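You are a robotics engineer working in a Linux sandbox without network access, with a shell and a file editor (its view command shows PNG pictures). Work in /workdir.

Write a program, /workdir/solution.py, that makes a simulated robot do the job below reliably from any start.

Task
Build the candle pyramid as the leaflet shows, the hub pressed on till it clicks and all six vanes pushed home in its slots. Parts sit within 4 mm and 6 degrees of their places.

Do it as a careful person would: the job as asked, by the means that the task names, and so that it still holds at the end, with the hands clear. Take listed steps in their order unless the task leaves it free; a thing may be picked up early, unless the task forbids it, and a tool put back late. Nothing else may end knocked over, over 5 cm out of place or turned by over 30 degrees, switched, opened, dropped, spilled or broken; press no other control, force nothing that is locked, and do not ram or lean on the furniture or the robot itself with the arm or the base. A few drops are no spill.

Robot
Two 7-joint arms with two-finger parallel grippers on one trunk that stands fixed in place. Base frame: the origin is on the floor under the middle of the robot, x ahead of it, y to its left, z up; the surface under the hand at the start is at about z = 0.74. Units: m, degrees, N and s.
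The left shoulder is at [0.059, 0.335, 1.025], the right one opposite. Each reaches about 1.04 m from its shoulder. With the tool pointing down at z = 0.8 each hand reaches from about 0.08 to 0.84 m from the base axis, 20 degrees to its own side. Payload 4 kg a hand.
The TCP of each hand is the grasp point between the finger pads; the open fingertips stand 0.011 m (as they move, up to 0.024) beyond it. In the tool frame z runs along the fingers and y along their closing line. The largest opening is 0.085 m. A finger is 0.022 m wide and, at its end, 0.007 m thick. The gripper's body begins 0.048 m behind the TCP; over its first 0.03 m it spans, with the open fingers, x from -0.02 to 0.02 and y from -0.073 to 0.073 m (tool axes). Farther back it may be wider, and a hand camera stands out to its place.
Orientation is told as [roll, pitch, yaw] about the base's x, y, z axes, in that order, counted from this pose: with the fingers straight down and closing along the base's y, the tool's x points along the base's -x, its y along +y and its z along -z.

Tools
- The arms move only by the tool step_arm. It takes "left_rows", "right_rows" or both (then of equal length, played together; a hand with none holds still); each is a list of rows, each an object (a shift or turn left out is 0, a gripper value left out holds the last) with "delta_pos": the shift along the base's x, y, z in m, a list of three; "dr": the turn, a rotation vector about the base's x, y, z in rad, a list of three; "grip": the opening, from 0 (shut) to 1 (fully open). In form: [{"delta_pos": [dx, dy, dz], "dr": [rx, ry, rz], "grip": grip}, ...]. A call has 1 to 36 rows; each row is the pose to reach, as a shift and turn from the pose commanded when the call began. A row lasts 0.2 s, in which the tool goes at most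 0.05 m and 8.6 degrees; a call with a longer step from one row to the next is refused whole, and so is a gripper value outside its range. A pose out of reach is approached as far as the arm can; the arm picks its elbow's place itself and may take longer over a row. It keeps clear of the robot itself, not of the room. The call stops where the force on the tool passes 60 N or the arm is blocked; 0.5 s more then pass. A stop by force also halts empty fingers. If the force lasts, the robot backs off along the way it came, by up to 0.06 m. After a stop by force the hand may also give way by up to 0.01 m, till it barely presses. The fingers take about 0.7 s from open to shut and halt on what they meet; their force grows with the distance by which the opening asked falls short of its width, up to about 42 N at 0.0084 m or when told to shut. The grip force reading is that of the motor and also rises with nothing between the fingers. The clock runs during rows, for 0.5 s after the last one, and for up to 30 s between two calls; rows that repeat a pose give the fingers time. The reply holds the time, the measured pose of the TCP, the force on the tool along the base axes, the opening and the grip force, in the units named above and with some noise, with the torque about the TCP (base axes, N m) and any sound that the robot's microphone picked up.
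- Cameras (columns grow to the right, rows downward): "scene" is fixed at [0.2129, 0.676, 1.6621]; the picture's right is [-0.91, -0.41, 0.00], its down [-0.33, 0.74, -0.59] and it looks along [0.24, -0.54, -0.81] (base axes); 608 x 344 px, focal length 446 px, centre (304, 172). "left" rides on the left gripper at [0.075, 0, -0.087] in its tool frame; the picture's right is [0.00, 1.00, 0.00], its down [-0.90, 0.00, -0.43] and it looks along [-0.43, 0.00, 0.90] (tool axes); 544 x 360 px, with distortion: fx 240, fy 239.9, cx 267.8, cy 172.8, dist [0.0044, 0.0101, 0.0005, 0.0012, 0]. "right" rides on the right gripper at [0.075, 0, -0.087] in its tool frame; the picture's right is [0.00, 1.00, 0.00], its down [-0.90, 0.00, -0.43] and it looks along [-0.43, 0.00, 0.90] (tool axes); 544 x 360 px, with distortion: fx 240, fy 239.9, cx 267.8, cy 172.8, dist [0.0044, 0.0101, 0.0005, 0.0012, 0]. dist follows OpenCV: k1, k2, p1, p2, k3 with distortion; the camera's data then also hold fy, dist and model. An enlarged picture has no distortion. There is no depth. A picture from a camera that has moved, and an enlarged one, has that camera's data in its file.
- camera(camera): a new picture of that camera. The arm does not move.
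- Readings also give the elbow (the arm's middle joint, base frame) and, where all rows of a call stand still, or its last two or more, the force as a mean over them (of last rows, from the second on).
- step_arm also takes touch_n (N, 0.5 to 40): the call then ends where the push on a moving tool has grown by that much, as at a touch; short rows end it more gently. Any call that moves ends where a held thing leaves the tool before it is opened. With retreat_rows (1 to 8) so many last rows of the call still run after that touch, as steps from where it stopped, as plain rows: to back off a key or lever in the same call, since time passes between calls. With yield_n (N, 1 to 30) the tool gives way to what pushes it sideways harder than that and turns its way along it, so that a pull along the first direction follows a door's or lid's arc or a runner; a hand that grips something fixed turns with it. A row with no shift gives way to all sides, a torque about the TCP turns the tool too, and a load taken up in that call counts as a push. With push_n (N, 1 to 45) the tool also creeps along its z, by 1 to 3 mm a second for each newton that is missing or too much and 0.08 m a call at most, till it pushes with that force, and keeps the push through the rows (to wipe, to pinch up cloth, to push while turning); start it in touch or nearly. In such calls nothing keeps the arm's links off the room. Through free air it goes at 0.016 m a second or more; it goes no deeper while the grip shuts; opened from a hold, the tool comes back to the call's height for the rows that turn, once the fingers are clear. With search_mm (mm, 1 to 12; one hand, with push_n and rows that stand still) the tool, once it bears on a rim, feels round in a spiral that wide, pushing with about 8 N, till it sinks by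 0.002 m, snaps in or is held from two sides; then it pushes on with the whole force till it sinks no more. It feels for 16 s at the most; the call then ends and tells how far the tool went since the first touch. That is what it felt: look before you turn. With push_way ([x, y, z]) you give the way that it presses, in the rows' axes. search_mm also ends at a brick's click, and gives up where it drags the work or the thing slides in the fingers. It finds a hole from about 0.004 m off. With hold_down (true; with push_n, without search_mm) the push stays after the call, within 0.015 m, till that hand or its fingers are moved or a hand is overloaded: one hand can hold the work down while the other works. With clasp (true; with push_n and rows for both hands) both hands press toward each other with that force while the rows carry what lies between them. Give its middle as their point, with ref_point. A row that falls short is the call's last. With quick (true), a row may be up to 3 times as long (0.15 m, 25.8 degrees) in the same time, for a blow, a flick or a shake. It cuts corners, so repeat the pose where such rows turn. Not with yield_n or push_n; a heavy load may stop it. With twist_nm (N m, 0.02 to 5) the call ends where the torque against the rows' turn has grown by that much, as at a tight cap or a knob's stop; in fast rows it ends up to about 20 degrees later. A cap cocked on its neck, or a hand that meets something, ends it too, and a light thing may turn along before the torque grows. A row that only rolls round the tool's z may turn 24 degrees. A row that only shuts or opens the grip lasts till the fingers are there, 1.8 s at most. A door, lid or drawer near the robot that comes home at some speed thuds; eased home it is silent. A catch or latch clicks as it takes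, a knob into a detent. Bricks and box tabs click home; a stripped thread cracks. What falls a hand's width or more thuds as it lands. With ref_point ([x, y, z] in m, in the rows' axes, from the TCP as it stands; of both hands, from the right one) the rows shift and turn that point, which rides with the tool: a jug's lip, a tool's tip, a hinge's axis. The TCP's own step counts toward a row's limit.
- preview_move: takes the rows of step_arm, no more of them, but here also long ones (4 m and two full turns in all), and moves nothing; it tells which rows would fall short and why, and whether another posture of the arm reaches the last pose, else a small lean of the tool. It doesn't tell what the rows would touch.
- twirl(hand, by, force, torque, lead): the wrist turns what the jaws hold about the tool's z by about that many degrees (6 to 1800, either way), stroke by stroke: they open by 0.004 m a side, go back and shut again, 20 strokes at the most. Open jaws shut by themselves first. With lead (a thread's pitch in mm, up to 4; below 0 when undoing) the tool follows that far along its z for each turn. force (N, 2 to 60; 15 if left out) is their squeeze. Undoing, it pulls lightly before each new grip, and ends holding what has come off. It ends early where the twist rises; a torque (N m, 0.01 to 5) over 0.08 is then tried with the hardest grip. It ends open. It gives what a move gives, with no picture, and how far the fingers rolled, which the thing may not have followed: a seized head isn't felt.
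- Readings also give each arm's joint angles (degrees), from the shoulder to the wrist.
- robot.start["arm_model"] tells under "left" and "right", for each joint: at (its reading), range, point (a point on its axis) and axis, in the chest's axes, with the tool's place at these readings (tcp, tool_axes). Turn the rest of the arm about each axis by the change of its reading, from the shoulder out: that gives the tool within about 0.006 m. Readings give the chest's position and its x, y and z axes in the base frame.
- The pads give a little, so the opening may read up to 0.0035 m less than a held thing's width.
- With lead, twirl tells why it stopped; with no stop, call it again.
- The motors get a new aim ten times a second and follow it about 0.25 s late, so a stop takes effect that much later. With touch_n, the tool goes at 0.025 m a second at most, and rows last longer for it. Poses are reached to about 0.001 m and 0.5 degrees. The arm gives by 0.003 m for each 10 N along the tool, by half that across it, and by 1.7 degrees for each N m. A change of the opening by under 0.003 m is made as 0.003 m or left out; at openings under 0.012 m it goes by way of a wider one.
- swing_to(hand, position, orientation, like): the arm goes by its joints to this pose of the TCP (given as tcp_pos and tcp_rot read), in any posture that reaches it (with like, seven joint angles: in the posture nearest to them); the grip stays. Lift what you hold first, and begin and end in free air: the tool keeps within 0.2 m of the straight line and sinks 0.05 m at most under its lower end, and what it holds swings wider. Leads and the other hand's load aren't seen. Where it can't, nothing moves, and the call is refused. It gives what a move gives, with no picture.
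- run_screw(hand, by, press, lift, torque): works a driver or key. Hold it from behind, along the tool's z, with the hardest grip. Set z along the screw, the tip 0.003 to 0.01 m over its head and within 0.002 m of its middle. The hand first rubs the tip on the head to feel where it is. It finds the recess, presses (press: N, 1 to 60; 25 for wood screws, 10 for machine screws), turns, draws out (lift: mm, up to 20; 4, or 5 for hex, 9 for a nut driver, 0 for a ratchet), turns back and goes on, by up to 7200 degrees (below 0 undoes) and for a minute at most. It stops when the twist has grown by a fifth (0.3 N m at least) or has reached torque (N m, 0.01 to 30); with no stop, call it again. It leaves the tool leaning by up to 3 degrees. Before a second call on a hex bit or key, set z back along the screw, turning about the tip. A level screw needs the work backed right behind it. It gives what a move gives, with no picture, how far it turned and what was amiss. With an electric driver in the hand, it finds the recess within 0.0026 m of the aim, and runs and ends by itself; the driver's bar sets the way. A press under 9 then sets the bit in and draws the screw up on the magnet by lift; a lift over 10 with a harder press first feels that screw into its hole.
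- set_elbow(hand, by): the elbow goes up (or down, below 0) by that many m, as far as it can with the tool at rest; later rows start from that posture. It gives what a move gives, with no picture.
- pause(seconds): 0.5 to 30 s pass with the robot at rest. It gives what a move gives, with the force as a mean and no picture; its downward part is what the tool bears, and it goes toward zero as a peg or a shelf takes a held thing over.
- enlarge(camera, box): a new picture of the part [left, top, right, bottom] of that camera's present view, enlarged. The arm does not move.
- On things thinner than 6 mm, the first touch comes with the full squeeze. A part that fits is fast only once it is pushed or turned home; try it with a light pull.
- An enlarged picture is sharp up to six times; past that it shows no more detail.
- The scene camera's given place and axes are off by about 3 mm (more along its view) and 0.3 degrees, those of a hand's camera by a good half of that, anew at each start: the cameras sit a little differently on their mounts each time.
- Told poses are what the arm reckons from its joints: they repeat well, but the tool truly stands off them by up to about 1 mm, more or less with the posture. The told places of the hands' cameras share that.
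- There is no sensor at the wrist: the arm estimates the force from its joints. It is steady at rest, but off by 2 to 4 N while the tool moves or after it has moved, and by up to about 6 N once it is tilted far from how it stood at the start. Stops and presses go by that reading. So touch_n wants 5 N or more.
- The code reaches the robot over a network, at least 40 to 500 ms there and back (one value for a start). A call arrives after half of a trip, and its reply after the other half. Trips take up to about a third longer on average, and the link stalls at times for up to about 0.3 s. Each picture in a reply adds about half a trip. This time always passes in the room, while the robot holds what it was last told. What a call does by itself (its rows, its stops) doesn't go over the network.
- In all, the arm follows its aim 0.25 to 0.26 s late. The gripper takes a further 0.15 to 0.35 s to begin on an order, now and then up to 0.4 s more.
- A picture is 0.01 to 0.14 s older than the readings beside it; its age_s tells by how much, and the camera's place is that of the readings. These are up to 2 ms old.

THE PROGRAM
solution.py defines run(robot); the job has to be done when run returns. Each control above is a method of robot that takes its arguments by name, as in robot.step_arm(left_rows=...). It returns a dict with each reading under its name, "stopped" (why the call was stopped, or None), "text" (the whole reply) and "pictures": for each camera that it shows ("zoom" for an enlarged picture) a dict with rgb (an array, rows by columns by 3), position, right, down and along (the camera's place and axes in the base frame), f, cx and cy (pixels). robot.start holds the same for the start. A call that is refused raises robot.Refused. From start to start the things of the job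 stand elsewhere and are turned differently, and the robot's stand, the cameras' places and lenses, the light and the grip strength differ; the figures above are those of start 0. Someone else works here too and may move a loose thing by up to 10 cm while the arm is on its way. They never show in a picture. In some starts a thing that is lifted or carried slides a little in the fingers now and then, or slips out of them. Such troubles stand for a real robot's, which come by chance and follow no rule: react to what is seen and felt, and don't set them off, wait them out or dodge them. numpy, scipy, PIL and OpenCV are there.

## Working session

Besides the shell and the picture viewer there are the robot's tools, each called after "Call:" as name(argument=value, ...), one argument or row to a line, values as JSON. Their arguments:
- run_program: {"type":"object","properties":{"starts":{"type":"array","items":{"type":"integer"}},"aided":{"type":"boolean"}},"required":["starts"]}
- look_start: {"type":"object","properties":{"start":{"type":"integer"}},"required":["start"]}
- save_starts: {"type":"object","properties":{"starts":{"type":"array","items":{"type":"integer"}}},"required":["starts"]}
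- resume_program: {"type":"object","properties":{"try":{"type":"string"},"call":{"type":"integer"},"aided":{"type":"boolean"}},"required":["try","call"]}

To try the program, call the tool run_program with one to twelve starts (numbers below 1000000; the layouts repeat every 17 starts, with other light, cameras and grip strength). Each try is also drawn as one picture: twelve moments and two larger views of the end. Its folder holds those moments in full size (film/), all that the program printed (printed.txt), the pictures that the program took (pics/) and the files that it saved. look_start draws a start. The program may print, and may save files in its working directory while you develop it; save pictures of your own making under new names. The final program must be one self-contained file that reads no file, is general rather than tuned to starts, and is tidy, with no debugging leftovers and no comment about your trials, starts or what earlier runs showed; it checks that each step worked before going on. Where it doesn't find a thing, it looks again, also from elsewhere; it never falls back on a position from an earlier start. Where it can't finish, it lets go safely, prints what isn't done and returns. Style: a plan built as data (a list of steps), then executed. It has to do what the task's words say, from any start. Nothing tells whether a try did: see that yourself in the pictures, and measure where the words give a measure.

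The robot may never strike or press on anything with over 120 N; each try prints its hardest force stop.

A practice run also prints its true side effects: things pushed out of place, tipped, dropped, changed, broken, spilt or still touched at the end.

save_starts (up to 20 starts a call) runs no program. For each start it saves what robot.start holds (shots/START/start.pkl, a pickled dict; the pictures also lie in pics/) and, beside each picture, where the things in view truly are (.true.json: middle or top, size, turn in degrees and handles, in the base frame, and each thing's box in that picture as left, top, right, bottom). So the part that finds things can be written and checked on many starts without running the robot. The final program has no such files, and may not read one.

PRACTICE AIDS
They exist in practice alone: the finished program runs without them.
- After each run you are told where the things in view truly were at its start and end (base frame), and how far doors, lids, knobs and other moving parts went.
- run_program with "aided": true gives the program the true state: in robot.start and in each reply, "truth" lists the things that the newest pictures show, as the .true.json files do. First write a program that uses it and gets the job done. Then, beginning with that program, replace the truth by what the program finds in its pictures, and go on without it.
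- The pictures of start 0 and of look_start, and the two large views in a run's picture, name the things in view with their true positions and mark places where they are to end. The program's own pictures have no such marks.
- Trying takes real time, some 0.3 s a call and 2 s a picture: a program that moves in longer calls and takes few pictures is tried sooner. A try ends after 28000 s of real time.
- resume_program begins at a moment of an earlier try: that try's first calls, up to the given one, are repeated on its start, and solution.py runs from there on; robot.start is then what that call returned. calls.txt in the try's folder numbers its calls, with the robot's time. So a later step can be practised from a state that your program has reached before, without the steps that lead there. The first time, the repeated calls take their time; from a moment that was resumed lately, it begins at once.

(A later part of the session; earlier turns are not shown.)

```bash
cd /workdir && cat src/s5*.py src/s7*.py
```

```text
# ---------------------------------------------------------------- the arms and their paths

PARK_JOINTS = np.array([-20.0, 15.0, 0.0, 65.0, 0.0, 100.0, 80.0])
# How far each joint may go in a route; beyond that the shoulder winds itself up, or the elbow locks.
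TRAVEL = np.array([(-130, 130)] * 3 + [(15, 180)] + [(-180, 180)] * 3)
FAR = 0.04
TRUNK = Shape([block("trunk", (-300, 160), (-450, 450), (0, 910))]
              + [Lathe("trunk", [(900, 65), (1100, 65)], (60, y)) for y in (-333, 333)])


def hand_spheres(opening):
    """Spheres (x, y, z, radius) that fill the hand, its camera and the wrist. The fingers grow longer as they shut."""
    y, z = opening / 2 / MM, fingertip(max(opening - 0.014, 0)) / MM
    knuckle = [np.interp(y, (0, 23, 43), values) for values in ((56, 62, 65), (-63, -72, -83))]
    half = [(x, y + 3.7, z - back, 3.7) for x in (-7.3, 0, 7.3) for back in (3.7, 11, 19, 27, 34)]
    half += [(x, y + 9.5, z - back, 4.6) for x in (-4, 4) for back in (11, 19, 27, 35)]
    for first, last, x, radius in (((y + 8, z - 45), (13, -62), 12, 8), ((y + 22, z - 46), knuckle, 6, 12)):
        half += [(side * x, *place, radius) for side in (-1, 1) for place in np.linspace(first, last, 3)]
    half += [(0, 46, -82, 15), (0, 18, -80, 27), (8, 9, -58, 13), (-8, 9, -58, 13), (58, 26, -148, 27)]
    middle = [(80, 0, -97, 27), (55, 0, -115, 21), (58, 0, -148, 27), (-42, 0, -92, 21), (-42, 0, -110, 21)]
    middle += [(0, 0, -back, np.interp(back, (170, 280), (42, 56))) for back in range(115, 320, 28)]
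    return np.array(half + [(x, -y, z, r) for x, y, z, r in half] + middle) * MM


def load_spheres(shape, grip):
    """Points of a held thing as spheres in the tool's frame."""
    points = np.r_[shape.surface(max(0.006, shape.reach / 9))[0], shape.corners[::8]]
    return np.c_[carry(grip, points), np.full(len(points), MM)]


def placed(poses, spheres):
    """The spheres at each of the poses."""
    centres = spheres[:, :3] @ poses[:, :3, :3].transpose(0, 2, 1) + poses[:, None, :3, 3]
    return np.concatenate([centres, np.broadcast_to(spheres[:, 3:], centres.shape[:2] + (1,))], axis=2)


def box_gaps(low, high, corners):
    """The distances of boxes from the box round the corners."""
    outside = np.maximum(corners.min(axis=0) - high, low - corners.max(axis=0)).clip(0)
    return np.sqrt(np.einsum("...k,...k", outside, outside))


def gaps(spheres, things):
    """For each set of spheres the least gap to the table, the walls and the things, up to FAR."""
    centres, radii = spheres[..., :3], spheres[..., 3]
    low, high = (centres - radii[..., None]).min(axis=1), (centres + radii[..., None]).max(axis=1)
    gap = np.min([low[:, 2] - TABLE, 0.92 - high[:, 0], 0.76 - high[:, 1], 0.76 + low[:, 1]], axis=0).clip(None, FAR)
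    for thing in things:
        corners = thing.corners()
        sets = np.flatnonzero(box_gaps(low, high, corners) < gap.clip(1e-6))
        if not len(sets):
            continue
        owner, member = np.nonzero(box_gaps(centres[sets], centres[sets], corners) - radii[sets] < gap[sets, None].clip(0))
        owner = sets[owner]
        local, radius = carry(inverse(thing.pose), centres[owner, member]), radii[owner, member]
        for solid in thing.shape.solids if len(owner) else ():
            bound = box_gaps(local, local, solid.corners)
            close = bound - radius < gap[owner]
            if close.any():
                distance = np.maximum(solid.distance(local[close]), np.where(bound[close] > 0, bound[close], -1))
                np.minimum.at(gap, owner[close], distance - radius[close])
    return gap


def swing_and_twist(pose):
    """A tool's orientation as a lean from straight down and a turn about itself."""
    swing = unit(np.cross(-UP, pose[:3, 2])) * np.radians(angle(-UP, pose[:3, 2]))
    return swing, heading((spin(-swing) @ pose @ FINGERS_DOWN)[:3, 0])


def path(start, goal, vias=(), winding=0, stride=0.04):
    """Poses from the start to the goal, two for each row. A via is a point and the share of the turn done there."""
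    (swing, twist), (last_swing, last_twist) = swing_and_twist(start), swing_and_twist(goal)
    lean, roll = last_swing - swing, wrapped(last_twist - twist) + 360 * winding
    stations, steps = [np.r_[start[:3, 3], 0], *vias, np.r_[goal[:3, 3], 1]], []
    for a, b in zip(stations, stations[1:]):
        turning = (abs(roll) + np.degrees(length(lean))) * (b[3] - a[3])
        rows = int(np.ceil(max(length(b[:3] - a[:3]) / stride, turning / (200 * stride), 1e-6)))
        steps += [np.linspace(a, b, 2 * rows + 1)[1:], [b, b]]
    steps = np.concatenate(steps[:-1])
    poses = spins(swing + steps[:, 3:] * lean) @ spins(np.radians(twist + steps[:, 3:] * roll) * UP) @ FINGERS_DOWN
    poses[:, :3, 3] = steps[:, :3]
    return poses


class Arm:
    """One arm: its kinematics, its latest readings, and what it holds at which pose in the tool's frame."""

    def __init__(self, start, side):
        model, chest = start["arm_model"][side], shift(*start["chest position"])
        chest[:3, :3] = Rotation.from_matrix(np.transpose(start["chest axes"])).as_matrix()
        tool = shift(*model["tcp"])
        tool[:3, :3] = Rotation.from_matrix(np.transpose(model["tool_axes"])).as_matrix()
        self.side, self.sign, self.tool = side, 1 if side == "left" else -1, chest @ tool
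        self.zero, self.limits = np.radians(model["at"]), np.radians(np.clip(model["range"], *np.hsplit(TRAVEL, 2)))
        self.points, self.axes = carry(chest, model["point"]), unit(model["axis"]) @ chest[:3, :3].T
        self.twists = np.zeros((7, 4, 4))
        self.twists[:, :3, :3] = np.cross(np.eye(3), self.axes[:, None])
        self.twists[:, :3, 3] = np.cross(self.points, self.axes)
        self.park = self.posture(np.radians(PARK_JOINTS))[0]
        self.held, self.grip, self.width, self.camera_error = None, np.eye(4), 0.0, np.eye(4)
        self.read(start)
        self.parked = self.body_at(self.park, np.radians(PARK_JOINTS))
        self.lens = start["pictures"][side]
        self.mount = inverse(self.pose) @ camera_pose(self.lens)

    def read(self, reply):
        rotation = Rotation.from_euler("xyz", reply[self.side + "_tcp_rot"], degrees=True).as_rotvec()
        self.pose = moved(FINGERS_DOWN, reply[self.side + "_tcp_pos"], rotation)
        self.joints = np.radians(reply[self.side + "_joint angles"])
        self.opening = float(np.clip(reply[self.side + "_gripper_width"], 0, WIDEST))
        self.force = np.array(reply[self.side + "_ft_force"])
        if self.held:
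            self.held.pose = self.pose @ self.grip

    def posture(self, joints):
        """The tool's pose, and a point and the direction of each joint's axis."""
        change = (joints - self.zero)[:, None, None]
        links = np.eye(4) + np.sin(change) * self.twists + (1 - np.cos(change)) * (self.twists @ self.twists)
        for k in range(1, 7):
            links[k] = links[k - 1] @ links[k]
        points = (links[:, :3, :3] @ self.points[..., None])[..., 0] + links[:, :3, 3]
        return links[6] @ self.tool, points, (links[:, :3, :3] @ self.axes[..., None])[..., 0]

    def follow(self, joints, poses):
        """The last joint angles and the links' spheres along a path, or None where the arm cannot follow it."""
        tool, points, axes = self.posture(joints)
        low, high = np.minimum(self.limits[:, 0] + 0.09, joints), np.maximum(self.limits[:, 1] - 0.09, joints)
        track = []
        for pose in poses:
            turning = pose[:3, :3] @ tool[:3, :3].T
            error = np.concatenate([pose[:3, 3] - tool[:3, 3], (turning - turning.T)[[2, 0, 1], [1, 2, 0]] / 2])
            lever = tool[:3, 3] - points
            slopes = np.hstack([axes[:, [1, 2, 0]] * lever[:, [2, 0, 1]] - axes[:, [2, 0, 1]] * lever[:, [1, 2, 0]], axes])
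            joints = joints + slopes @ np.linalg.solve(slopes.T @ slopes + 1e-5 * np.eye(6), error)
            tool, points, axes = self.posture(joints)
            if (joints < low - 0.01).any() or (joints > high + 0.01).any() or length(pose[:3, 3] - tool[:3, 3]) > 0.01:
                return None
            track.append(points)
        return joints, self.link_spheres(np.array(track))

    @staticmethod
    def link_spheres(points):
        """Generous spheres round the upper arm and the forearm, for each set of joint points."""
        centres = np.concatenate([np.linspace(points[:, 2], points[:, 3], 4, axis=1),
                                  np.linspace(points[:, 3], points[:, 5], 6, axis=1)], axis=1)
        return np.concatenate([centres, np.full(centres.shape[:2] + (1,), 0.065)], axis=2)

    def outline(self, opening=None):
        """The spheres of the hand and of what it holds, in the tool's frame."""
        hand = hand_spheres(self.opening if opening is None else opening)
        return np.r_[hand, load_spheres(self.held.shape, self.grip)] if self.held else hand

    def body_at(self, pose, joints):
        """The spheres of the whole arm."""
        links = self.link_spheres(self.posture(joints)[1][None])
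        return np.concatenate([placed(pose[None], self.outline()), links], axis=1)[0]

    def body(self):
        return self.body_at(self.pose, self.joints)

    def strain(self, poses):
        """How awkward tool poses are for this arm with its elbow up: 0 is easy, above 3 hardly possible."""
        shoulder, elbow, wrist = self.points[[1, 3, 5]]
        upper, fore, along = length(elbow - shoulder), length(wrist - elbow), poses[:, :3, 2]
        wrists = poses[:, :3, 3] - along * length(self.tool[:3, 3] - wrist)
        out, reach = unit(wrists - shoulder), np.linalg.norm(wrists - shoulder, axis=1, keepdims=True)
        cosine = np.clip((upper ** 2 + reach ** 2 - fore ** 2) / (2 * upper * reach), -1, 1)
        elbows = shoulder + upper * (cosine * out + np.sqrt(1 - cosine ** 2) * unit(UP - out * out[:, 2:]))
        forearm = unit(wrists - elbows)
        bend = np.degrees(np.arccos(np.clip(np.sum(forearm * along, axis=1), -1, 1)))
        roll = np.degrees(np.arctan2(np.sum(forearm * poses[:, :3, 1], axis=1), np.sum(forearm * poses[:, :3, 0], axis=1)))
        return (((reach[:, 0] - 0.5) / 0.2) ** 6 + ((bend - 65) / 42) ** 6 + np.exp(-((180 - np.abs(roll)) / 20) ** 2) * 3
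                + (np.maximum(0.1 - self.sign * wrists[:, 1], 0) / 0.3) ** 2 + 0.5 * (1 + along[:, 2]))


class Route:
    """A path that an arm can follow, in shorter rows where it is tight, the joint angles at its end, and its cost."""

    def __init__(self, poses, gap, joints, cost):
        self.rows = [pose for k, pose in enumerate(poses) if k % 2 or gap[max(k - 2, 0):k + 3].min() < 0.018] + [poses[-1]]
        self.joints, self.cost = joints, cost


def between_bodies(spheres, body):
    """For each set of spheres the least gap to another body of spheres, up to twice FAR."""
    gap = np.full(len(spheres), 2 * FAR)
    reach = np.r_[body[:, :3] - body[:, 3:], body[:, :3] + body[:, 3:]]
    owner, member = np.nonzero(box_gaps(spheres[..., :3], spheres[..., :3], reach) - spheres[..., 3] < 2 * FAR)
    near = spheres[owner, member]
    np.minimum.at(gap, owner, (cdist(body[:, :3], near[:, :3]) - body[:, 3:]).min(axis=0) - near[:, 3])
    return gap


def way_clear(pose, room):
    """The point nearby that best takes the tool out of a tight place."""
    shifts = np.array([(0, 0, 0), -0.05 * pose[:3, 2]] + [(x, y, 0.01) for x, y in ring(0.04, 12)])
    gap = room(np.array([moved(pose, by * share) for by in shifts for share in (0.2, 0.5, 1)])).reshape(-1, 3)
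    worth = np.where(gap.min(axis=1) > gap[0, 0] - MM, gap[:, 2].clip(None, 0.03), -1)
    return pose[:3, 3] + shifts[worth.argmax()] * (worth.max() > worth[0] + 0.006)


def clearance(outline, things, other):
    """A function that gives the room round a hand at each of some poses."""
    things, other = [*things, Thing("trunk", np.eye(4), TRUNK)], other[other[:, 3] > 0.004]

    def room(poses):
        spheres = placed(poses, outline)
        return np.minimum(gaps(spheres, things), between_bodies(spheres[:, ::-2], other) - 0.01)

    return room


def find_route(arm, start, joints, goal, outline, things, other):
    """The best of some paths that keep the arm and its load off the things and off the other arm's body."""
    room, other = clearance(outline, things, other), other[other[:, 3] > 0.004]
    ends, rng, ways = room(np.array([start, goal])), np.random.default_rng(0), [[]]
    least = np.maximum(ends - 0.003, np.minimum(ends - 0.0005, 0.001))
    a, b = way_clear(start, room), way_clear(goal, room)
    leave = [np.r_[a, 0]] * (length(a - start[:3, 3]) > 0)
    arrive = [np.r_[b, 1]] * (length(b - goal[:3, 3]) > 0)
    for level in np.arange(max(a[2], b[2]), max(a[2], b[2], 1.2) + 0.05, 0.045):
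        first, last = np.r_[a[:2], level, 0], np.r_[b[:2], level, 1]
        inner = np.r_[0.38, (a[1] + b[1]) / 2 + 0.08 * arm.sign, level, 0.5]
        for middle in ([], [inner], [inner * [1, 1, 1, 0], inner * [1, 1, 1, 2]]):
            ways.append([*leave, first, *middle, last, *arrive])
    detours = []
    for _ in range(30):
        first, last = np.r_[a + UP * rng.uniform(0, 0.22), 0], np.r_[b + UP * rng.uniform(0, 0.22), 1]
        inner = np.r_[rng.uniform(0.3, 0.7), (a[1] + b[1]) / 2 + rng.normal(0, 0.15), rng.uniform(0.9, 1.2), rng.random()]
        detours.append([*leave, first, inner, last, *arrive])
    roll = wrapped(swing_and_twist(goal)[1] - swing_and_twist(start)[1])
    for choice in (ways, detours):
        paths = [path(start, goal, vias, winding) for winding in (0, -np.sign(roll)) for vias in choice]
        best, failures = None, 0
        for poses in sorted(paths, key=len):
            if failures > 14 or (best and best.cost < 0.01 * len(poses)):
                break
            steps = np.diff(poses[:, :3], axis=0, prepend=start[None, :3]) * [0.1, 0.1, 0.1, 1]
            gone = np.cumsum(np.linalg.norm(steps, axis=(1, 2)))
            needed = np.minimum(least[0] + 0.04 * gone, least[1] + 0.04 * (gone[-1] - gone)).clip(None, 0.012)
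            gap = room(poses)
            cost = 0.01 * len(poses) + 0.06 * np.sum((1 - gap / FAR) ** 2)
            if (gap < needed).any() or (best and cost >= best.cost):
                continue
            followed = arm.follow(joints, poses)
            if followed and gaps(followed[1], things).min() > 0.005 and between_bodies(followed[1], other).min() > 0.01:
                best = Route(poses, gap, followed[0], cost)
            else:
                failures += 1
        if best:
            return best
    return None


# ---------------------------------------------------------------- grasps and seats

APPROACH, LIFT, HOVER = 0.07, 0.035, 0.02
ROOM_TO_GRASP, ROOM_TO_LET_GO = 0.018, 0.01

Grasp = collections.namedtuple("Grasp", "pose width cost room", defaults=[0.0, ROOM_TO_GRASP])
Step = collections.namedtuple("Step", "kind host seats depth force")


def along_axis(height, width, depth, leans, cost=0.0):
    """Grasps across a round part at a height of its axis, which lies that deep beyond the TCP.
< truncated lines 269-288 >
...-75, -60, 60, 75), 1),
    "cross": [Grasp(backed(shift(0, 0, 5.5 * MM) @ leaning(45, 0), depth * MM), 44 * MM, cost)
              for depth, cost in ((13, 0), (18, 1))],
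    "hub": along_axis(34.5, 18, 14, (0,)) + along_axis(38, 18, 16, (-60, -45, 45, 60), 1),
    "vane": [by_faces(84, 14, 50), by_faces(86, 13, 38, 0.5), by_faces(82, 14, 62, 0.5), by_faces(86, 15, 74, 2),
             by_faces(90, 16, 84, 3)],
}

# Poses of the shut fingers with their side at a vane's end, the surest first.
PUSHERS = [by_faces(VANE_LENGTH, 0, slope).pose @ shift(-10.5 * MM, 0, -13 * MM) for slope in (77, 72, 81, 66, 60, 50)]

# Holds on the knob of the hub once it is on. Leaning, a hand reaches farther.
KNOB = 18 * MM
HOLDS = [hold for lean in (0, -12, 12, -24) for hold in along_axis(34.5 + abs(lean) / 5, KNOB / MM, 14, (lean,), abs(lean) / 30)]

# Grasps that only serve to lift a part that lies awkwardly, for the other hand or for a better place.
LIFTS = {
    "turntable": along_axis(90, 6, 18, (-90, -70, 70, 90)),
    "tree": along_axis(49, 32, 16, (0, -95, 95, -120, 120)) + along_axis(20, 14, 21, (-105, -85, 85, 105)),
    "skep": along_axis(22, 28, 17, (0, -95, 95, -120, 120)),
    "post": along_axis(70, 14, 21, (-90, 90)),
    "candle": along_axis(16, 14, 22, (-90, 90)),
    "hub": along_axis(11, 62, 8, (-135, -110, -90, 90, 110, 135, 160, 180)),
    "vane": [Grasp(backed(shift(8 * MM, 0, 0) @ leaning(yaw, 0), 23.5 * MM), 10 * MM) for yaw in (0, 180)],
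}

ROUND = [turn("z", yaw) for yaw in range(0, 360, 15)]


def both_ends(poses, height):
    return poses + [pose @ shift(0, 0, height * MM) @ turn("x", 180) for pose in poses]


# The turns that leave the grasped place of a part as it was.
SYMMETRIES = {"post": both_ends(ROUND, POST_LENGTH), "cross": both_ends(ROUND[::6], CROSS_TOP),
              "vane": both_ends(ROUND[:1], 0)}


def round_seats(radius, count, first, height):
    return [shift(x * MM, y * MM, height * MM) for x, y in ring(radius, count, first)]


POST_FOOT = POST_SOCKET_TOP - TENON
FIGURE_SEATS = round_seats(FIGURE_CIRCLE, 2, 0, FIGURE_SOCKET_TOP - PEG)

# The leaflet's steps: the part, what takes it, its seats there, how deep it goes in, and the push that sends it home.
PLAN = [
    Step("turntable", "base", round_seats(0, 1, 0, BEARING_TOP - DISC_LOW), DISC_LOW * MM, 10),
    Step("tree", "turntable", FIGURE_SEATS, PEG * MM, 0),
    Step("skep", "turntable", FIGURE_SEATS, PEG * MM, 0),
    *4 * [Step("post", "base", round_seats(POST_CIRCLE, 4, 0, POST_FOOT), TENON * MM, 15)],
    Step("cross", "base", round_seats(0, 1, 0, POST_FOOT + POST_LENGTH - TENON), 48 * MM, 15),
    *4 * [Step("candle", "base", round_seats(CUP_CIRCLE, 4, 45, 18), 16 * MM, 10)],
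    Step("hub", "turntable", round_seats(0, 1, 0, SHAFT_TOP - 18), 18 * MM, 45),
    *6 * [Step("vane", "hub", [slot_frame(k) @ shift(-SLOT_DEPTH * MM) for k in range(6)], SLOT_DEPTH * MM, 33)],
]


def cheapest_clear(arm, tools, costs, openings, ways_out, things):
    """Yields the indices and costs of tool poses at which the hand is clear, as well as on its ways out."""
    costs = costs + arm.strain(tools)
    order = [k for k in np.argsort(costs) if costs[k] < 12]
    for first in range(0, len(order), 60):
        batch = order[first:first + 60]
        spheres = np.concatenate([placed(np.array([tools[k], *ways_out(k)]), hand_spheres(openings[k])) for k in batch])
        gap = gaps(spheres, things).reshape(len(batch), -1).min(axis=1)
        found = sorted(zip(costs[batch] + 2 * (1 - gap / 0.008).clip(0), batch, gap))
        yield from ((k, cost) for cost, k, room in found if room > 0.0005)


class Planner(Cell):
    """Chooses grasps, seats and routes."""

    def seat_pose(self, step, seat):
        return self.first(step.host).pose @ seat if step.host else seat

    def spare_places(self, part):
        """Poses in which a part may be laid on the table, well away from all else."""
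        spots = np.c_[self.room.corner + self.rng.uniform(0.08, TABLE_SIZE - 0.08, (300, 2)), np.full(300, TABLE + 0.1)]
        others = np.concatenate([carry(thing.pose, thing.shape.surface(0.02)[0]) for thing in self.without(part)])
        free, poses = spots[cdist(spots[:, :2], others[:, :2]).min(axis=1) > part.shape.reach + 0.04], []
        for spot, _ in itertools.product(sorted(free, key=lambda spot: abs(spot[1]))[:25], range(30)):
            yaw, roll = self.rng.uniform(0, 360, 2)
            pose = turn("y", self.rng.choice(RESTS[part.kind])) @ turn("z", roll)
            pose = turn("z", yaw) @ (turn("x", roll) if part.kind == "vane" else pose)
            poses.append(standing(moved(pose, spot - carry(pose, part.shape.middle)), part.shape, TABLE))
        return poses

    def free_seats(self, step):
        host = self.first(step.host)
        taken = [thing.pose[:3, 3] for thing in self.things if thing.built and thing.host is host and thing.kind != "turntable"]
        return [seat for seat in step.seats if all(length((host.pose @ seat)[:3, 3] - place) > 0.008 for place in taken)]

    def rotor(self):
        """The hub and the vanes in it."""
        return [self.first("hub")] + [thing for thing in self.things if thing.built and thing.kind == "vane"]

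    def on_knob(self, arm, yaws):
        """The cost and the pose of a hand's easiest hold on the hub at one of the yaws."""
        holds = np.array([upright(*self.first("hub").pose[:3, 3], yaw) @ hold.pose for yaw in yaws for hold in HOLDS])
        costs = np.tile([hold.cost for hold in HOLDS], len(yaws)) + arm.strain(backed(holds, APPROACH))
        return costs.min(), holds[costs.argmin()]

    def counter_hold(self, arm, step, seat):
        """The cost and the pose of the other hand's hold on the hub, with a finger behind the knob as this one pushes."""
        return self.on_knob(self.other(arm), [heading(self.way_out(step, seat)) + 90])

    def partner(self, arm, step, seat):
        """The other arm's body as it will be when this one comes to a seat, if it can get there."""
        other = self.other(arm)
        if step.host != "hub":
            return other.parked
        hold = self.counter_hold(arm, step, seat)[1]
        near = backed(hold, APPROACH)
        route = find_route(other, other.park, np.radians(PARK_JOINTS), near, hand_spheres(2 * KNOB), self.things, arm.parked)
        followed = route and self.can_follow(other, route.joints, [near, hold])
        return other.body_at(hold, followed[0]) if followed else None

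    def way_out(self, step, seat):
        """The direction in which a part comes out of its seat."""
        return (self.first("hub").pose @ seat)[:3, 0] if step.host == "hub" else UP

    def placements(self, arm, step, grasp, seats, things):
        """Yields the seats, with their costs, at which the hand is clear while it holds a part so."""
        tools, costs = self.seat_pose(step, np.array(seats)) @ grasp.pose, np.zeros(len(seats))
        if step.host == "hub":
            costs = 0.5 * np.array([self.counter_hold(arm, step, seat)[0] for seat in seats])

        def ways_out(k):
            return [moved(tools[k], self.way_out(step, seats[k]) * (step.depth + HOVER) * share) for share in (0.5, 1)] + [
                backed(tools[k], APPROACH * share) for share in (0.3, 0.6, 1)]

        openings = np.full(len(tools), grasp.width + ROOM_TO_LET_GO)
        for k, cost in cheapest_clear(arm, tools, costs, openings, ways_out, things):
            yield seats[k], cost

    def choices(self, step, part):
        """All ways in which a part may sit, and what is then in the way.

        The hub can be turned to suit a vane. The base is filled from the far side.
        """
        if step.kind == "vane":
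            return [yaw @ step.seats[0] @ own for yaw in ROUND for own in SYMMETRIES["vane"]], self.without(part, *self.rotor())
        turns = {"turntable": ROUND[::6], "hub": ROUND[::4]}.get(step.kind) or SYMMETRIES.get(step.kind, ROUND)
        seats = sorted(self.free_seats(step), key=lambda seat: -self.seat_pose(step, seat)[0, 3])
        return [seat @ own for seat in (seats[:1] if step.host == "base" else seats) for own in turns], self.without(part)

    def way_to_seat(self, arm, step, grasp, seats, things, start, joints, ahead=True):
        """The seat for a part held so, the route to the pose in front of it, and their cost.

        Planning ahead, the other arm is taken to be where it will be by then.
        """
        outline = np.r_[hand_spheres(grasp.width), load_spheres(SHAPES[step.kind], inverse(grasp.pose))]
        if ahead and step.host == "hub":
            start, joints = arm.park, np.radians(PARK_JOINTS)
        for seat, cost in itertools.islice(self.placements(arm, step, grasp, seats, things), 6):
            tool = self.seat_pose(step, seat) @ grasp.pose
            hover = moved(tool, self.way_out(step, seat) * (step.depth + HOVER))
            other = self.partner(arm, step, seat) if ahead else self.other(arm).body()
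            route = other is not None and find_route(arm, start, joints, hover, outline, things, other)
            if route and self.can_follow(arm, route.joints, [hover, tool, backed(tool, APPROACH)]):
                return seat, route, cost + route.cost
        return None

    def can_follow(self, arm, joints, corners):
        """The joint angles after straight moves from corner to corner, if the arm can make them."""
        followed = arm.follow(joints, np.concatenate([path(a, b) for a, b in zip(corners, corners[1:])]))
        return followed if followed and gaps(followed[1], self.things).min() > 0 else None

    def usable(self, arm, step, part):
        """The grasps of a part, each with the cost of building it in so."""
        grasps = []
        for grasp in GRASPS[step.kind]:
            _, cost = next(self.placements(arm, step, grasp, *self.choices(step, part)), (None, 20))
            grasps.append(grasp._replace(cost=grasp.cost + cost))
        return grasps

    def picks(self, arm, parts, grasps):
        """Yields the cost, the part, the grasp and the arm's pose and joint angles for ways to lift one of the parts."""
        grasps = grasps + [grasp._replace(cost=grasp.cost + 2, room=ROOM_TO_GRASP / 2) for grasp in grasps]
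        options = [(part, grasp._replace(pose=own @ grasp.pose))
                   for grasp in grasps for part in parts for own in SYMMETRIES.get(part.kind, ROUND)]
        tools = np.array([part.pose @ grasp.pose for part, grasp in options])
        costs, openings = np.array([(grasp.cost, grasp.width + grasp.room) for _, grasp in options]).T
        costs += self.rng.uniform(0, min(self.failures, 2), len(costs))

        def ways_out(k):
            return [backed(tools[k], APPROACH * share) for share in (0.3, 0.6, 1)] + [moved(tools[k], UP * LIFT)]

        for k, cost in itertools.islice(cheapest_clear(arm, tools, costs, openings, ways_out, self.things), 12):
            near, lifted = backed(tools[k], APPROACH), moved(tools[k], UP * LIFT)
            route = find_route(arm, arm.pose, arm.joints, near, hand_spheres(openings[k]), self.things, self.other(arm).parked)
            after = route and self.can_follow(arm, route.joints, [near, tools[k], lifted])
            if after:
                yield cost + route.cost, *options[k], lifted, after[0]

    def direct_plans(self, arm, step, parts):
        """Yields ways to grasp one of the parts from which the same hand can build it in."""
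        for cost, part, grasp, lifted, joints in self.picks(arm, parts, self.usable(arm, step, parts[0])):
            onward = self.way_to_seat(arm, step, grasp, *self.choices(step, part), lifted, joints)
            if onward:
                yield cost + onward[2], arm, part, grasp

    def relay_plans(self, arm, step, parts):
        """Yields ways to lift one of the parts from which the other hand can take it over."""
        for cost, part, grasp, lifted, joints in self.picks(arm, parts, GRASPS[step.kind] + LIFTS.get(step.kind, [])):
            meeting = self.meeting(arm, step, part, grasp, lifted, joints)
            if meeting:
                yield cost + meeting[2], arm, part, grasp

    def shift_plans(self, arm, step, parts):
        """Yields ways to lift one of the parts at all."""
        for cost, part, grasp, _, _ in self.picks(arm, parts, GRASPS[step.kind] + LIFTS.get(step.kind, [])):
            yield cost, arm, part, grasp

    def meeting(self, giver, step, part, held, start, joints):
        """The other hand's grasp of a held part, the route to where the hands meet, and their cost."""
        taker, things, rng = self.other(giver), self.without(part), np.random.default_rng(0)
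        in_the_way = placed(held.pose[None], np.r_[hand_spheres(held.width), hand_spheres(held.width + ROOM_TO_LET_GO)])[0]
        grasps = [grasp._replace(pose=own @ grasp.pose) for grasp in self.usable(taker, step, part) if grasp.cost < 12
                  for own in SYMMETRIES.get(step.kind, ROUND)[::1 if step.kind == "vane" else 3]]
        grasps = [grasp for grasp in grasps if all(
            between_bodies(placed(backed(grasp.pose, back)[None], hand_spheres(grasp.width + room)), in_the_way)[0] > 0.004
            for back, room in ((0, 0), (0, grasp.room), (APPROACH / 2, grasp.room), (APPROACH, grasp.room)))]
        if not grasps:
            return None
        poses = spins(Rotation.random(3000, rng).as_rotvec())
        poses[:, :3, 3] = rng.uniform([0.35, -0.3, 0.92], [0.6, 0.3, 1.15], (len(poses), 3))
        above_base = np.linalg.norm(poses[:, :2, 3] - self.first("base").pose[:2, 3], axis=1) < 0.2
        costs = np.array([taker.strain(poses @ grasp.pose) + grasp.cost for grasp in grasps])
        totals = costs.min(axis=0) + giver.strain(poses @ held.pose) + above_base + 3 * poses[:, 2, 3]
        outline = np.r_[hand_spheres(held.width), load_spheres(part.shape, inverse(held.pose))]
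        for k in np.argsort(totals)[:10]:
            grasp, offer = grasps[costs[:, k].argmin()], poses[k] @ held.pose
            tool = poses[k] @ grasp.pose
            route = find_route(giver, start, joints, offer, outline, things, taker.parked)
            if not route or gaps(placed(np.array([offer]), outline), things)[0] < 0.02:
                continue
            body = np.r_[placed(offer[None], outline)[0], giver.link_spheres(giver.posture(route.joints)[1][None])[0]]
            way = find_route(taker, taker.park, np.radians(PARK_JOINTS), backed(tool, APPROACH),
                             hand_spheres(grasp.width + ROOM_TO_GRASP), things, body)
            if (way and gaps(placed(tool[None], hand_spheres(WIDEST)), things)[0] > 0.02
                    and self.can_follow(taker, way.joints, [backed(tool, APPROACH), tool])
                    and self.can_follow(giver, route.joints, [offer, backed(offer, APPROACH)])):
                return grasp, route, totals[k] + route.cost + way.cost
        return None
```

```bash
cd /workdir && cat src/s6*.py
```

```text
# ---------------------------------------------------------------- moving and looking

# Places of the left camera for a look over the whole table (x, y, z, yaw, lean); the right one mirrors them.
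SURVEY = [(0.48, 0.55, 1.22, 90, 25), (0.48, 0.2, 1.22, 90, 25), (0.54, 0.25, 1.2, 30, 5), (0.33, 0.22, 1.22, 0, 5)]
# Yaw and lean of the looks at the base from which the cameras' errors on their mounts are found.
CALIBRATION = [(0, 0), (90, 35), (120, 0), (240, 0)]
FURNITURE = ("leaflet", "post tray", "vane tray", "base")
SEEN, WELL_SEEN = 0.3, 0.5


def leaning(yaw, lean):
    """The tool's orientation at that yaw, with the fingers leant toward the camera's side."""
    return turn("z", yaw) @ FINGERS_DOWN @ turn("y", lean)


def backed(pose, distance):
    """The tool drawn back along its fingers."""
    return pose @ shift(0, 0, -distance)


class Cell:
    """The two arms, and the things on the table as far as they have been seen."""

    def __init__(self, robot):
        self.robot = robot
        self.arms = [Arm(robot.start, side) for side in ("left", "right")]
        self.things, self.decoys, self.room, self.heard = [], [], None, ""
        self.rng, self.overviews, self.failures, self.surveyed = np.random.default_rng(1), 0, 0, False

    def call(self, name, **arguments):
        try:
            reply = getattr(self.robot, name)(**arguments)
        except self.robot.Refused as refusal:
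            raise Trouble(f"{name} was refused: {refusal}") from None
        for arm in self.arms:
            if arm.side + "_tcp_pos" in reply:
                arm.read(reply)
        self.heard += str(reply.get("heard", ""))
        return reply

    def other(self, arm):
        return self.arms[arm is self.arms[0]]

    def first(self, kind):
        for thing in self.things:
            if thing.kind == kind:
                return thing
        raise Trouble(f"the {kind} is missing")

    def without(self, *things):
        return [thing for thing in self.things if thing not in things]

    def relocate(self, thing, pose):
        """Moves a thing in the model, with all that it carries."""
        change, thing.pose = pose @ inverse(thing.pose), pose
        for arm in self.arms:
            if arm.held is thing:
                arm.grip = inverse(arm.pose) @ pose
        for rider in self.things:
            if rider.host is thing:
                self.relocate(rider, change @ rider.pose)

    # ---- moving

    def step(self, moves, **options):
        """One call of rows, given as poses for each arm that moves."""
        rows = {arm.side + "_rows": [dict(zip(("delta_pos", "dr"), np.array(between(arm.pose, pose)).tolist()))
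                                     for pose in poses] for arm, poses in moves.items()}
        return self.call("step_arm", **rows, **options)

    def play(self, arm, route):
        """Follows a route through free air."""
        for first in range(0, len(route.rows), 21):
            chunk = route.rows[first:first + 21]
            stop = self.step({arm: chunk})["stopped"]
            by, rotation = between(arm.pose, chunk[-1])
            if stop or length(by) > 0.008 or length(rotation) > 0.06:
                raise Trouble(f"the {arm.side} hand did not get through: {stop}")

    def slide(self, arm, goal, stride=0.015, **options):
        """Goes straight to a pose nearby, and tells whether something stopped the hand."""
        return bool(self.step({arm: [*path(arm.pose, goal, stride=stride)[1::2], goal]}, **options)["stopped"])

    def steer(self, arm, goal):
        """Goes to a pose nearby more closely than one move does."""
        for _ in range(4):
            if length((arm.pose - goal)[:3, 3]) > 0.00035:
                self.slide(arm, goal)

    def route(self, arm, *goals):
        """The route to the first of the goals to which there is one."""
        outline, things, other = arm.outline(), self.without(arm.held), self.other(arm).body()
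        return next(filter(None, (find_route(arm, arm.pose, arm.joints, goal, outline, things, other) for goal in goals)), None)

    def travel(self, arm, goal):
        route = self.route(arm, goal)
        if not route:
            raise Trouble(f"the {arm.side} hand finds no free way")
        self.play(arm, route)

    def set_fingers(self, arm, opening):
        self.call("step_arm", **{arm.side + "_rows": [{"grip": float(min(opening / WIDEST, 1))}]})

    def park(self, arm):
        """Takes the hand out of the way, and the arm back to a posture that leaves all joints room."""
        stuck = False
        for _ in range(10):
            to_go = (arm.park - arm.pose)[:3, 3]
            if length(to_go) < 0.01:
                break
            route, stuck = not stuck and self.route(arm, arm.park, moved(arm.pose, to_go)), False
            if route:
                try:
                    self.play(arm, route)
                except Trouble:
                    stuck = True
            elif self.can_swing(arm):
                break
            else:
                self.edge_out(arm)
        else:
            raise Trouble(f"the {arm.side} hand finds no way out")
        if length(to_go) >= 0.01 or np.abs(np.degrees(arm.joints) - PARK_JOINTS).max() > 25:
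            self.swing_home(arm)

    def can_swing(self, arm):
        """Whether the arm stays well clear of the things if its joints go straight to their places of rest."""
        postures = np.linspace(arm.joints, np.radians(PARK_JOINTS), 25)
        bodies = np.array([arm.body_at(arm.posture(joints)[0], joints) for joints in postures])
        return arm.pose[2, 3] > 1.05 and gaps(bodies, self.without(arm.held)).min() > 0.03

    def edge_out(self, arm):
        """A short move, up and homeward if that can be, for a hand that has no route."""
        room, best = clearance(arm.outline(), self.without(arm.held), self.other(arm).body()), (-np.inf, None)
        for _ in range(80):
            size = self.rng.choice([0.3, 1])
            goal = moved(arm.pose, self.rng.normal(0.04 * UP, 0.04) * size, self.rng.normal(0, 0.15, 3) * size)
            poses = np.array([arm.pose, *path(arm.pose, goal, stride=0.015)])
            gap, followed = room(poses), arm.follow(arm.joints, poses[1:])
            worth = (goal[2, 3] - length((goal - arm.park)[:3, 3]) / 2 + 3 * gap[-1] + 50 * min(gap.min() - min(gap[0], 0.012), 0)
                     + 0.15 * bool(followed and gaps(followed[1], self.things).min() > 0))
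            best = max(best, (worth, goal), key=lambda option: option[0])
        self.slide(arm, best[1], touch_n=12)

    def swing_home(self, arm):
        angles = Rotation.from_matrix((arm.park @ FINGERS_DOWN)[:3, :3]).as_euler("xyz", degrees=True)
        self.call("swing_to", hand=arm.side, position=arm.park[:3, 3].tolist(), orientation=angles.tolist(),
                  like=PARK_JOINTS.tolist())

    # ---- looking

    def look(self, arm, points=None):
        """A picture of the hand's camera, enlarged round the points."""
        size = np.array(arm.lens["rgb"].shape[1::-1])
        low, high = np.zeros(2), size
        if points is not None:
            local = carry(inverse(arm.pose @ arm.mount), points)
            pixels = np.clip([arm.lens["cx"], arm.lens["cy"]] + arm.lens["f"] * local[:, :2] / local[:, 2:].clip(0.02), 0, size)
            span = size * np.clip(np.max((np.ptp(pixels, axis=0) + 24) / size), 1 / 6, 1)
            low = np.clip((pixels.min(axis=0) + pixels.max(axis=0) - span) / 2, 0, size - span)
            high = low + span
        reply = self.call("enlarge", camera=arm.side, box=[int(round(edge)) for edge in (*low, *high)])
        hands = [Thing("hand", hand.pose, hand_shape(hand.opening)) for hand in self.arms]
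        return View(reply["pictures"]["zoom"], arm.side, arm.camera_error, hands)

    def look_from(self, arm, poses, points=None):
        """A list with one view, from the first of the poses to which there is a route, or from as near as the hand gets."""
        route = self.route(arm, *poses)
        if not route:
            return []
        with contextlib.suppress(Trouble):
            self.play(arm, route)
        return [self.look(arm, points)]

    def aimed(self, arm, target, distance, yaw, lean):
        """The tool's pose from which the camera sees the target clear of the fingers."""
        camera = leaning(yaw, lean) @ arm.mount
        return moved(leaning(yaw, lean), target - distance * unit(camera[:3, 2] - 0.3 * camera[:3, 1]) - camera[:3, 3])

    def peer(self, arm, thing, margin, earlier):
        """The earlier views of a thing and a close one from another side, if the camera can get there."""
        middle, partner = thing.middle(), self.other(arm)
        distances = np.array([0.17, 0.24, 0.32]) + thing.shape.reach
        poses = np.array([self.aimed(arm, middle, *setting)
                          for setting in itertools.product(distances, range(0, 360, 30), (-25, -5, 45, 70))])
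        eyes, spheres = (poses @ arm.mount)[:, :3, 3], placed(poses, arm.outline())
        costs = arm.strain(poses) + 5 * np.linalg.norm(eyes - middle, axis=1)
        costs += [length(between(arm.pose, pose)[1]) / 3 for pose in poses] + self.rng.uniform(0, min(self.failures, 2), len(poses))
        costs += 100 * (np.minimum(gaps(spheres, self.things), between_bodies(spheres, partner.body())) < 0.025)
        for view in earlier:
            costs += 8 * (unit(eyes - middle) @ unit(view.camera[:3, 3] - middle) - 0.75).clip(0) / 0.25
        spots = carry(thing.pose, thing.shape.surface(thing.shape.reach / 3)[0])
        screens = self.without(thing) + [Thing("hand", partner.pose, hand_shape(partner.opening))]
        order = sorted(np.argsort(costs)[:40], key=lambda k: costs[k] + 4 * hidden(spots, eyes[k], screens).mean())
        around = np.concatenate([thing.corners() + offset for offset in np.r_[np.eye(3), -np.eye(3)] * margin])
        return [*earlier, *self.look_from(arm, poses[order[:12]], around)]

    def look_round(self, thing, margin, earlier=()):
        """The earlier views of a thing and two more, by the nearest hand that is free."""
        arm = min((arm for arm in self.arms if not arm.held), key=lambda arm: length(arm.points[1] - thing.middle()))
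        self.park(self.other(arm))
        views = self.peer(arm, thing, margin, self.peer(arm, thing, margin, earlier))
        if not views:
            raise Trouble(f"no camera gets near the {thing.kind}")
        return views

    def overview(self):
        """Wide views of the whole table by each hand that is free, from other places each time."""
        views, scatter = [], min(self.overviews, 2) / 2 * np.array([0.07, 0.08, 0.02, 25, 8])
        self.overviews += 1
        for arm in self.arms:
            self.park(arm)
        for arm in self.arms:
            if not arm.held:
                self.set_fingers(arm, WIDEST)
                for x, y, z, yaw, lean in SURVEY + scatter * self.rng.uniform(-1, 1, (len(SURVEY), 5)):
                    pose = leaning(arm.sign * yaw, lean)
                    views += self.look_from(arm, [moved(pose, [x, arm.sign * y, z] - (pose @ arm.mount)[:3, 3])])
                self.park(arm)
        return views

    def measure(self, thing, views, loose, reach=0.005, or_else=(), firm=None):
        """Fits a thing anew, from other poses as well if it fits poorly, and tells whether it was there.

        A fit within the firm freedom, if one is given, is preferred unless it is clearly worse.
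        """
        others = self.without(thing)
        best = fit(thing.shape, thing.pose, views, loose, others, reach)
        for pose in or_else if best.quality < WELL_SEEN else ():
            match = fit(thing.shape, pose, views, loose, others, reach)
            best = match if match.quality > best.quality + 0.05 else best
        if firm is not None:
            match = fit(thing.shape, thing.pose, views, firm, others, 0.004)
            best = match if match.quality > max(best.quality * 0.8, SEEN) else best
        if best.quality >= SEEN:
            self.relocate(thing, best.pose)
        return best.quality >= SEEN

    def locate(self, thing, views):
        """Finds a thing in wide views, and takes what it carries along in the model."""
        riders = [rider for rider in self.things if rider.host is thing or (rider.built and thing.kind == "base")]
        load = [(rider.shape, inverse(thing.pose) @ rider.pose) for rider in riders if not rider.built]
        known = self.without(thing, *riders)
        guesses = search(thing.kind, views, self.room, known + self.decoys, load)
        if not guesses:
            self.decoys = []
            raise Trouble(f"no {thing.kind} is to be seen")
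        if thing.kind in FURNITURE:
            fits = [fit(thing.shape, pose, views, freedom([4, 4, 0.5], [0.1, 0.1, 2], pose), known, 0.012)
                    for pose in (thing.pose, *guesses[:6])]
            guesses = [max(fits, key=lambda match: match.quality + 0.03 * (match is fits[0])).pose]
        if thing.kind == "base":
            guesses = sorted((guesses[0] @ turn("z", yaw) for yaw in range(0, 360, 90)),
                             key=lambda pose: angle(pose[:3, 0], thing.pose[:3, 0]))
        self.relocate(thing, guesses[0])
        thing.sure = thing.kind in FURNITURE

    def spot(self, kind, views):
        """Adds a thing of a kind that the views show and that is not known yet, with what is kept on it."""
        thing = Thing(kind, np.eye(4))
        self.things += [Thing(name, pose, host=thing) for name, pose in KEPT.get(kind, ())]
        self.locate(thing, views)
        self.things.append(thing)

    def inspect(self, thing):
        """Finds out from close by how a loose thing lies. One that is not there is struck from the model."""
        views, others = [], self.without(thing)
        for _ in range(2):
            views = self.look_round(thing, 0.025, views)
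            guesses = search(thing.kind, views, self.room, others)
            match = identify(thing.kind, guesses[:1] + [thing.pose] + guesses[1:], views, others)
            if not guesses or match.quality >= WELL_SEEN:
                break
            thing.pose = match.pose
        if match.quality < (SEEN if guesses else WELL_SEEN):
            self.things.remove(thing)
            self.decoys = self.decoys[-2:] + [thing]
            raise Trouble(f"the {thing.kind} is not where it seemed to be")
        if length(match.pose[:3, 3] - thing.pose[:3, 3]) > 0.01:
            thing.host = None
        thing.pose, thing.sure = match.pose, True

    def calibrate(self, views):
        """Finds each camera's error on its mount from looks at the base, and corrects the views for it."""
        base, looks = self.first("base"), {}
        for arm in self.arms:
            looks[arm.side] = []
            for yaw, lean in CALIBRATION:
                poses = [self.aimed(arm, base.middle(), distance, arm.sign * (yaw + off), lean)
                         for distance, off in ((0.38, 0), (0.33, 0), (0.33, 25), (0.33, -25))]
                looks[arm.side] += self.look_from(arm, poses, base.corners())
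            self.park(arm)
        base.pose, errors = mounting_errors(base.pose, looks)
        for arm in self.arms:
            arm.camera_error = errors[arm.side]
        for view in views:
            view.camera = view.told @ errors[view.side]

    def survey(self):
        """Finds all that is on the table."""
        for arm in self.arms:
            self.slide(arm, moved(arm.pose, UP * max(1.08 - arm.pose[2, 3], 0)), stride=0.04)
            self.swing_home(arm)
        views, self.things = self.overview(), []
        self.room = Room(views)
        for kind in (*FURNITURE, "hub", "turntable", "tree", "skep"):
            self.spot(kind, views)
        self.calibrate(views)
        for thing in self.things:
            if thing.kind in KEPT:
                self.measure(thing, views, freedom([2, 2, 0.5], [0.1, 0.1, 1], thing.pose))
        self.surveyed = True
```

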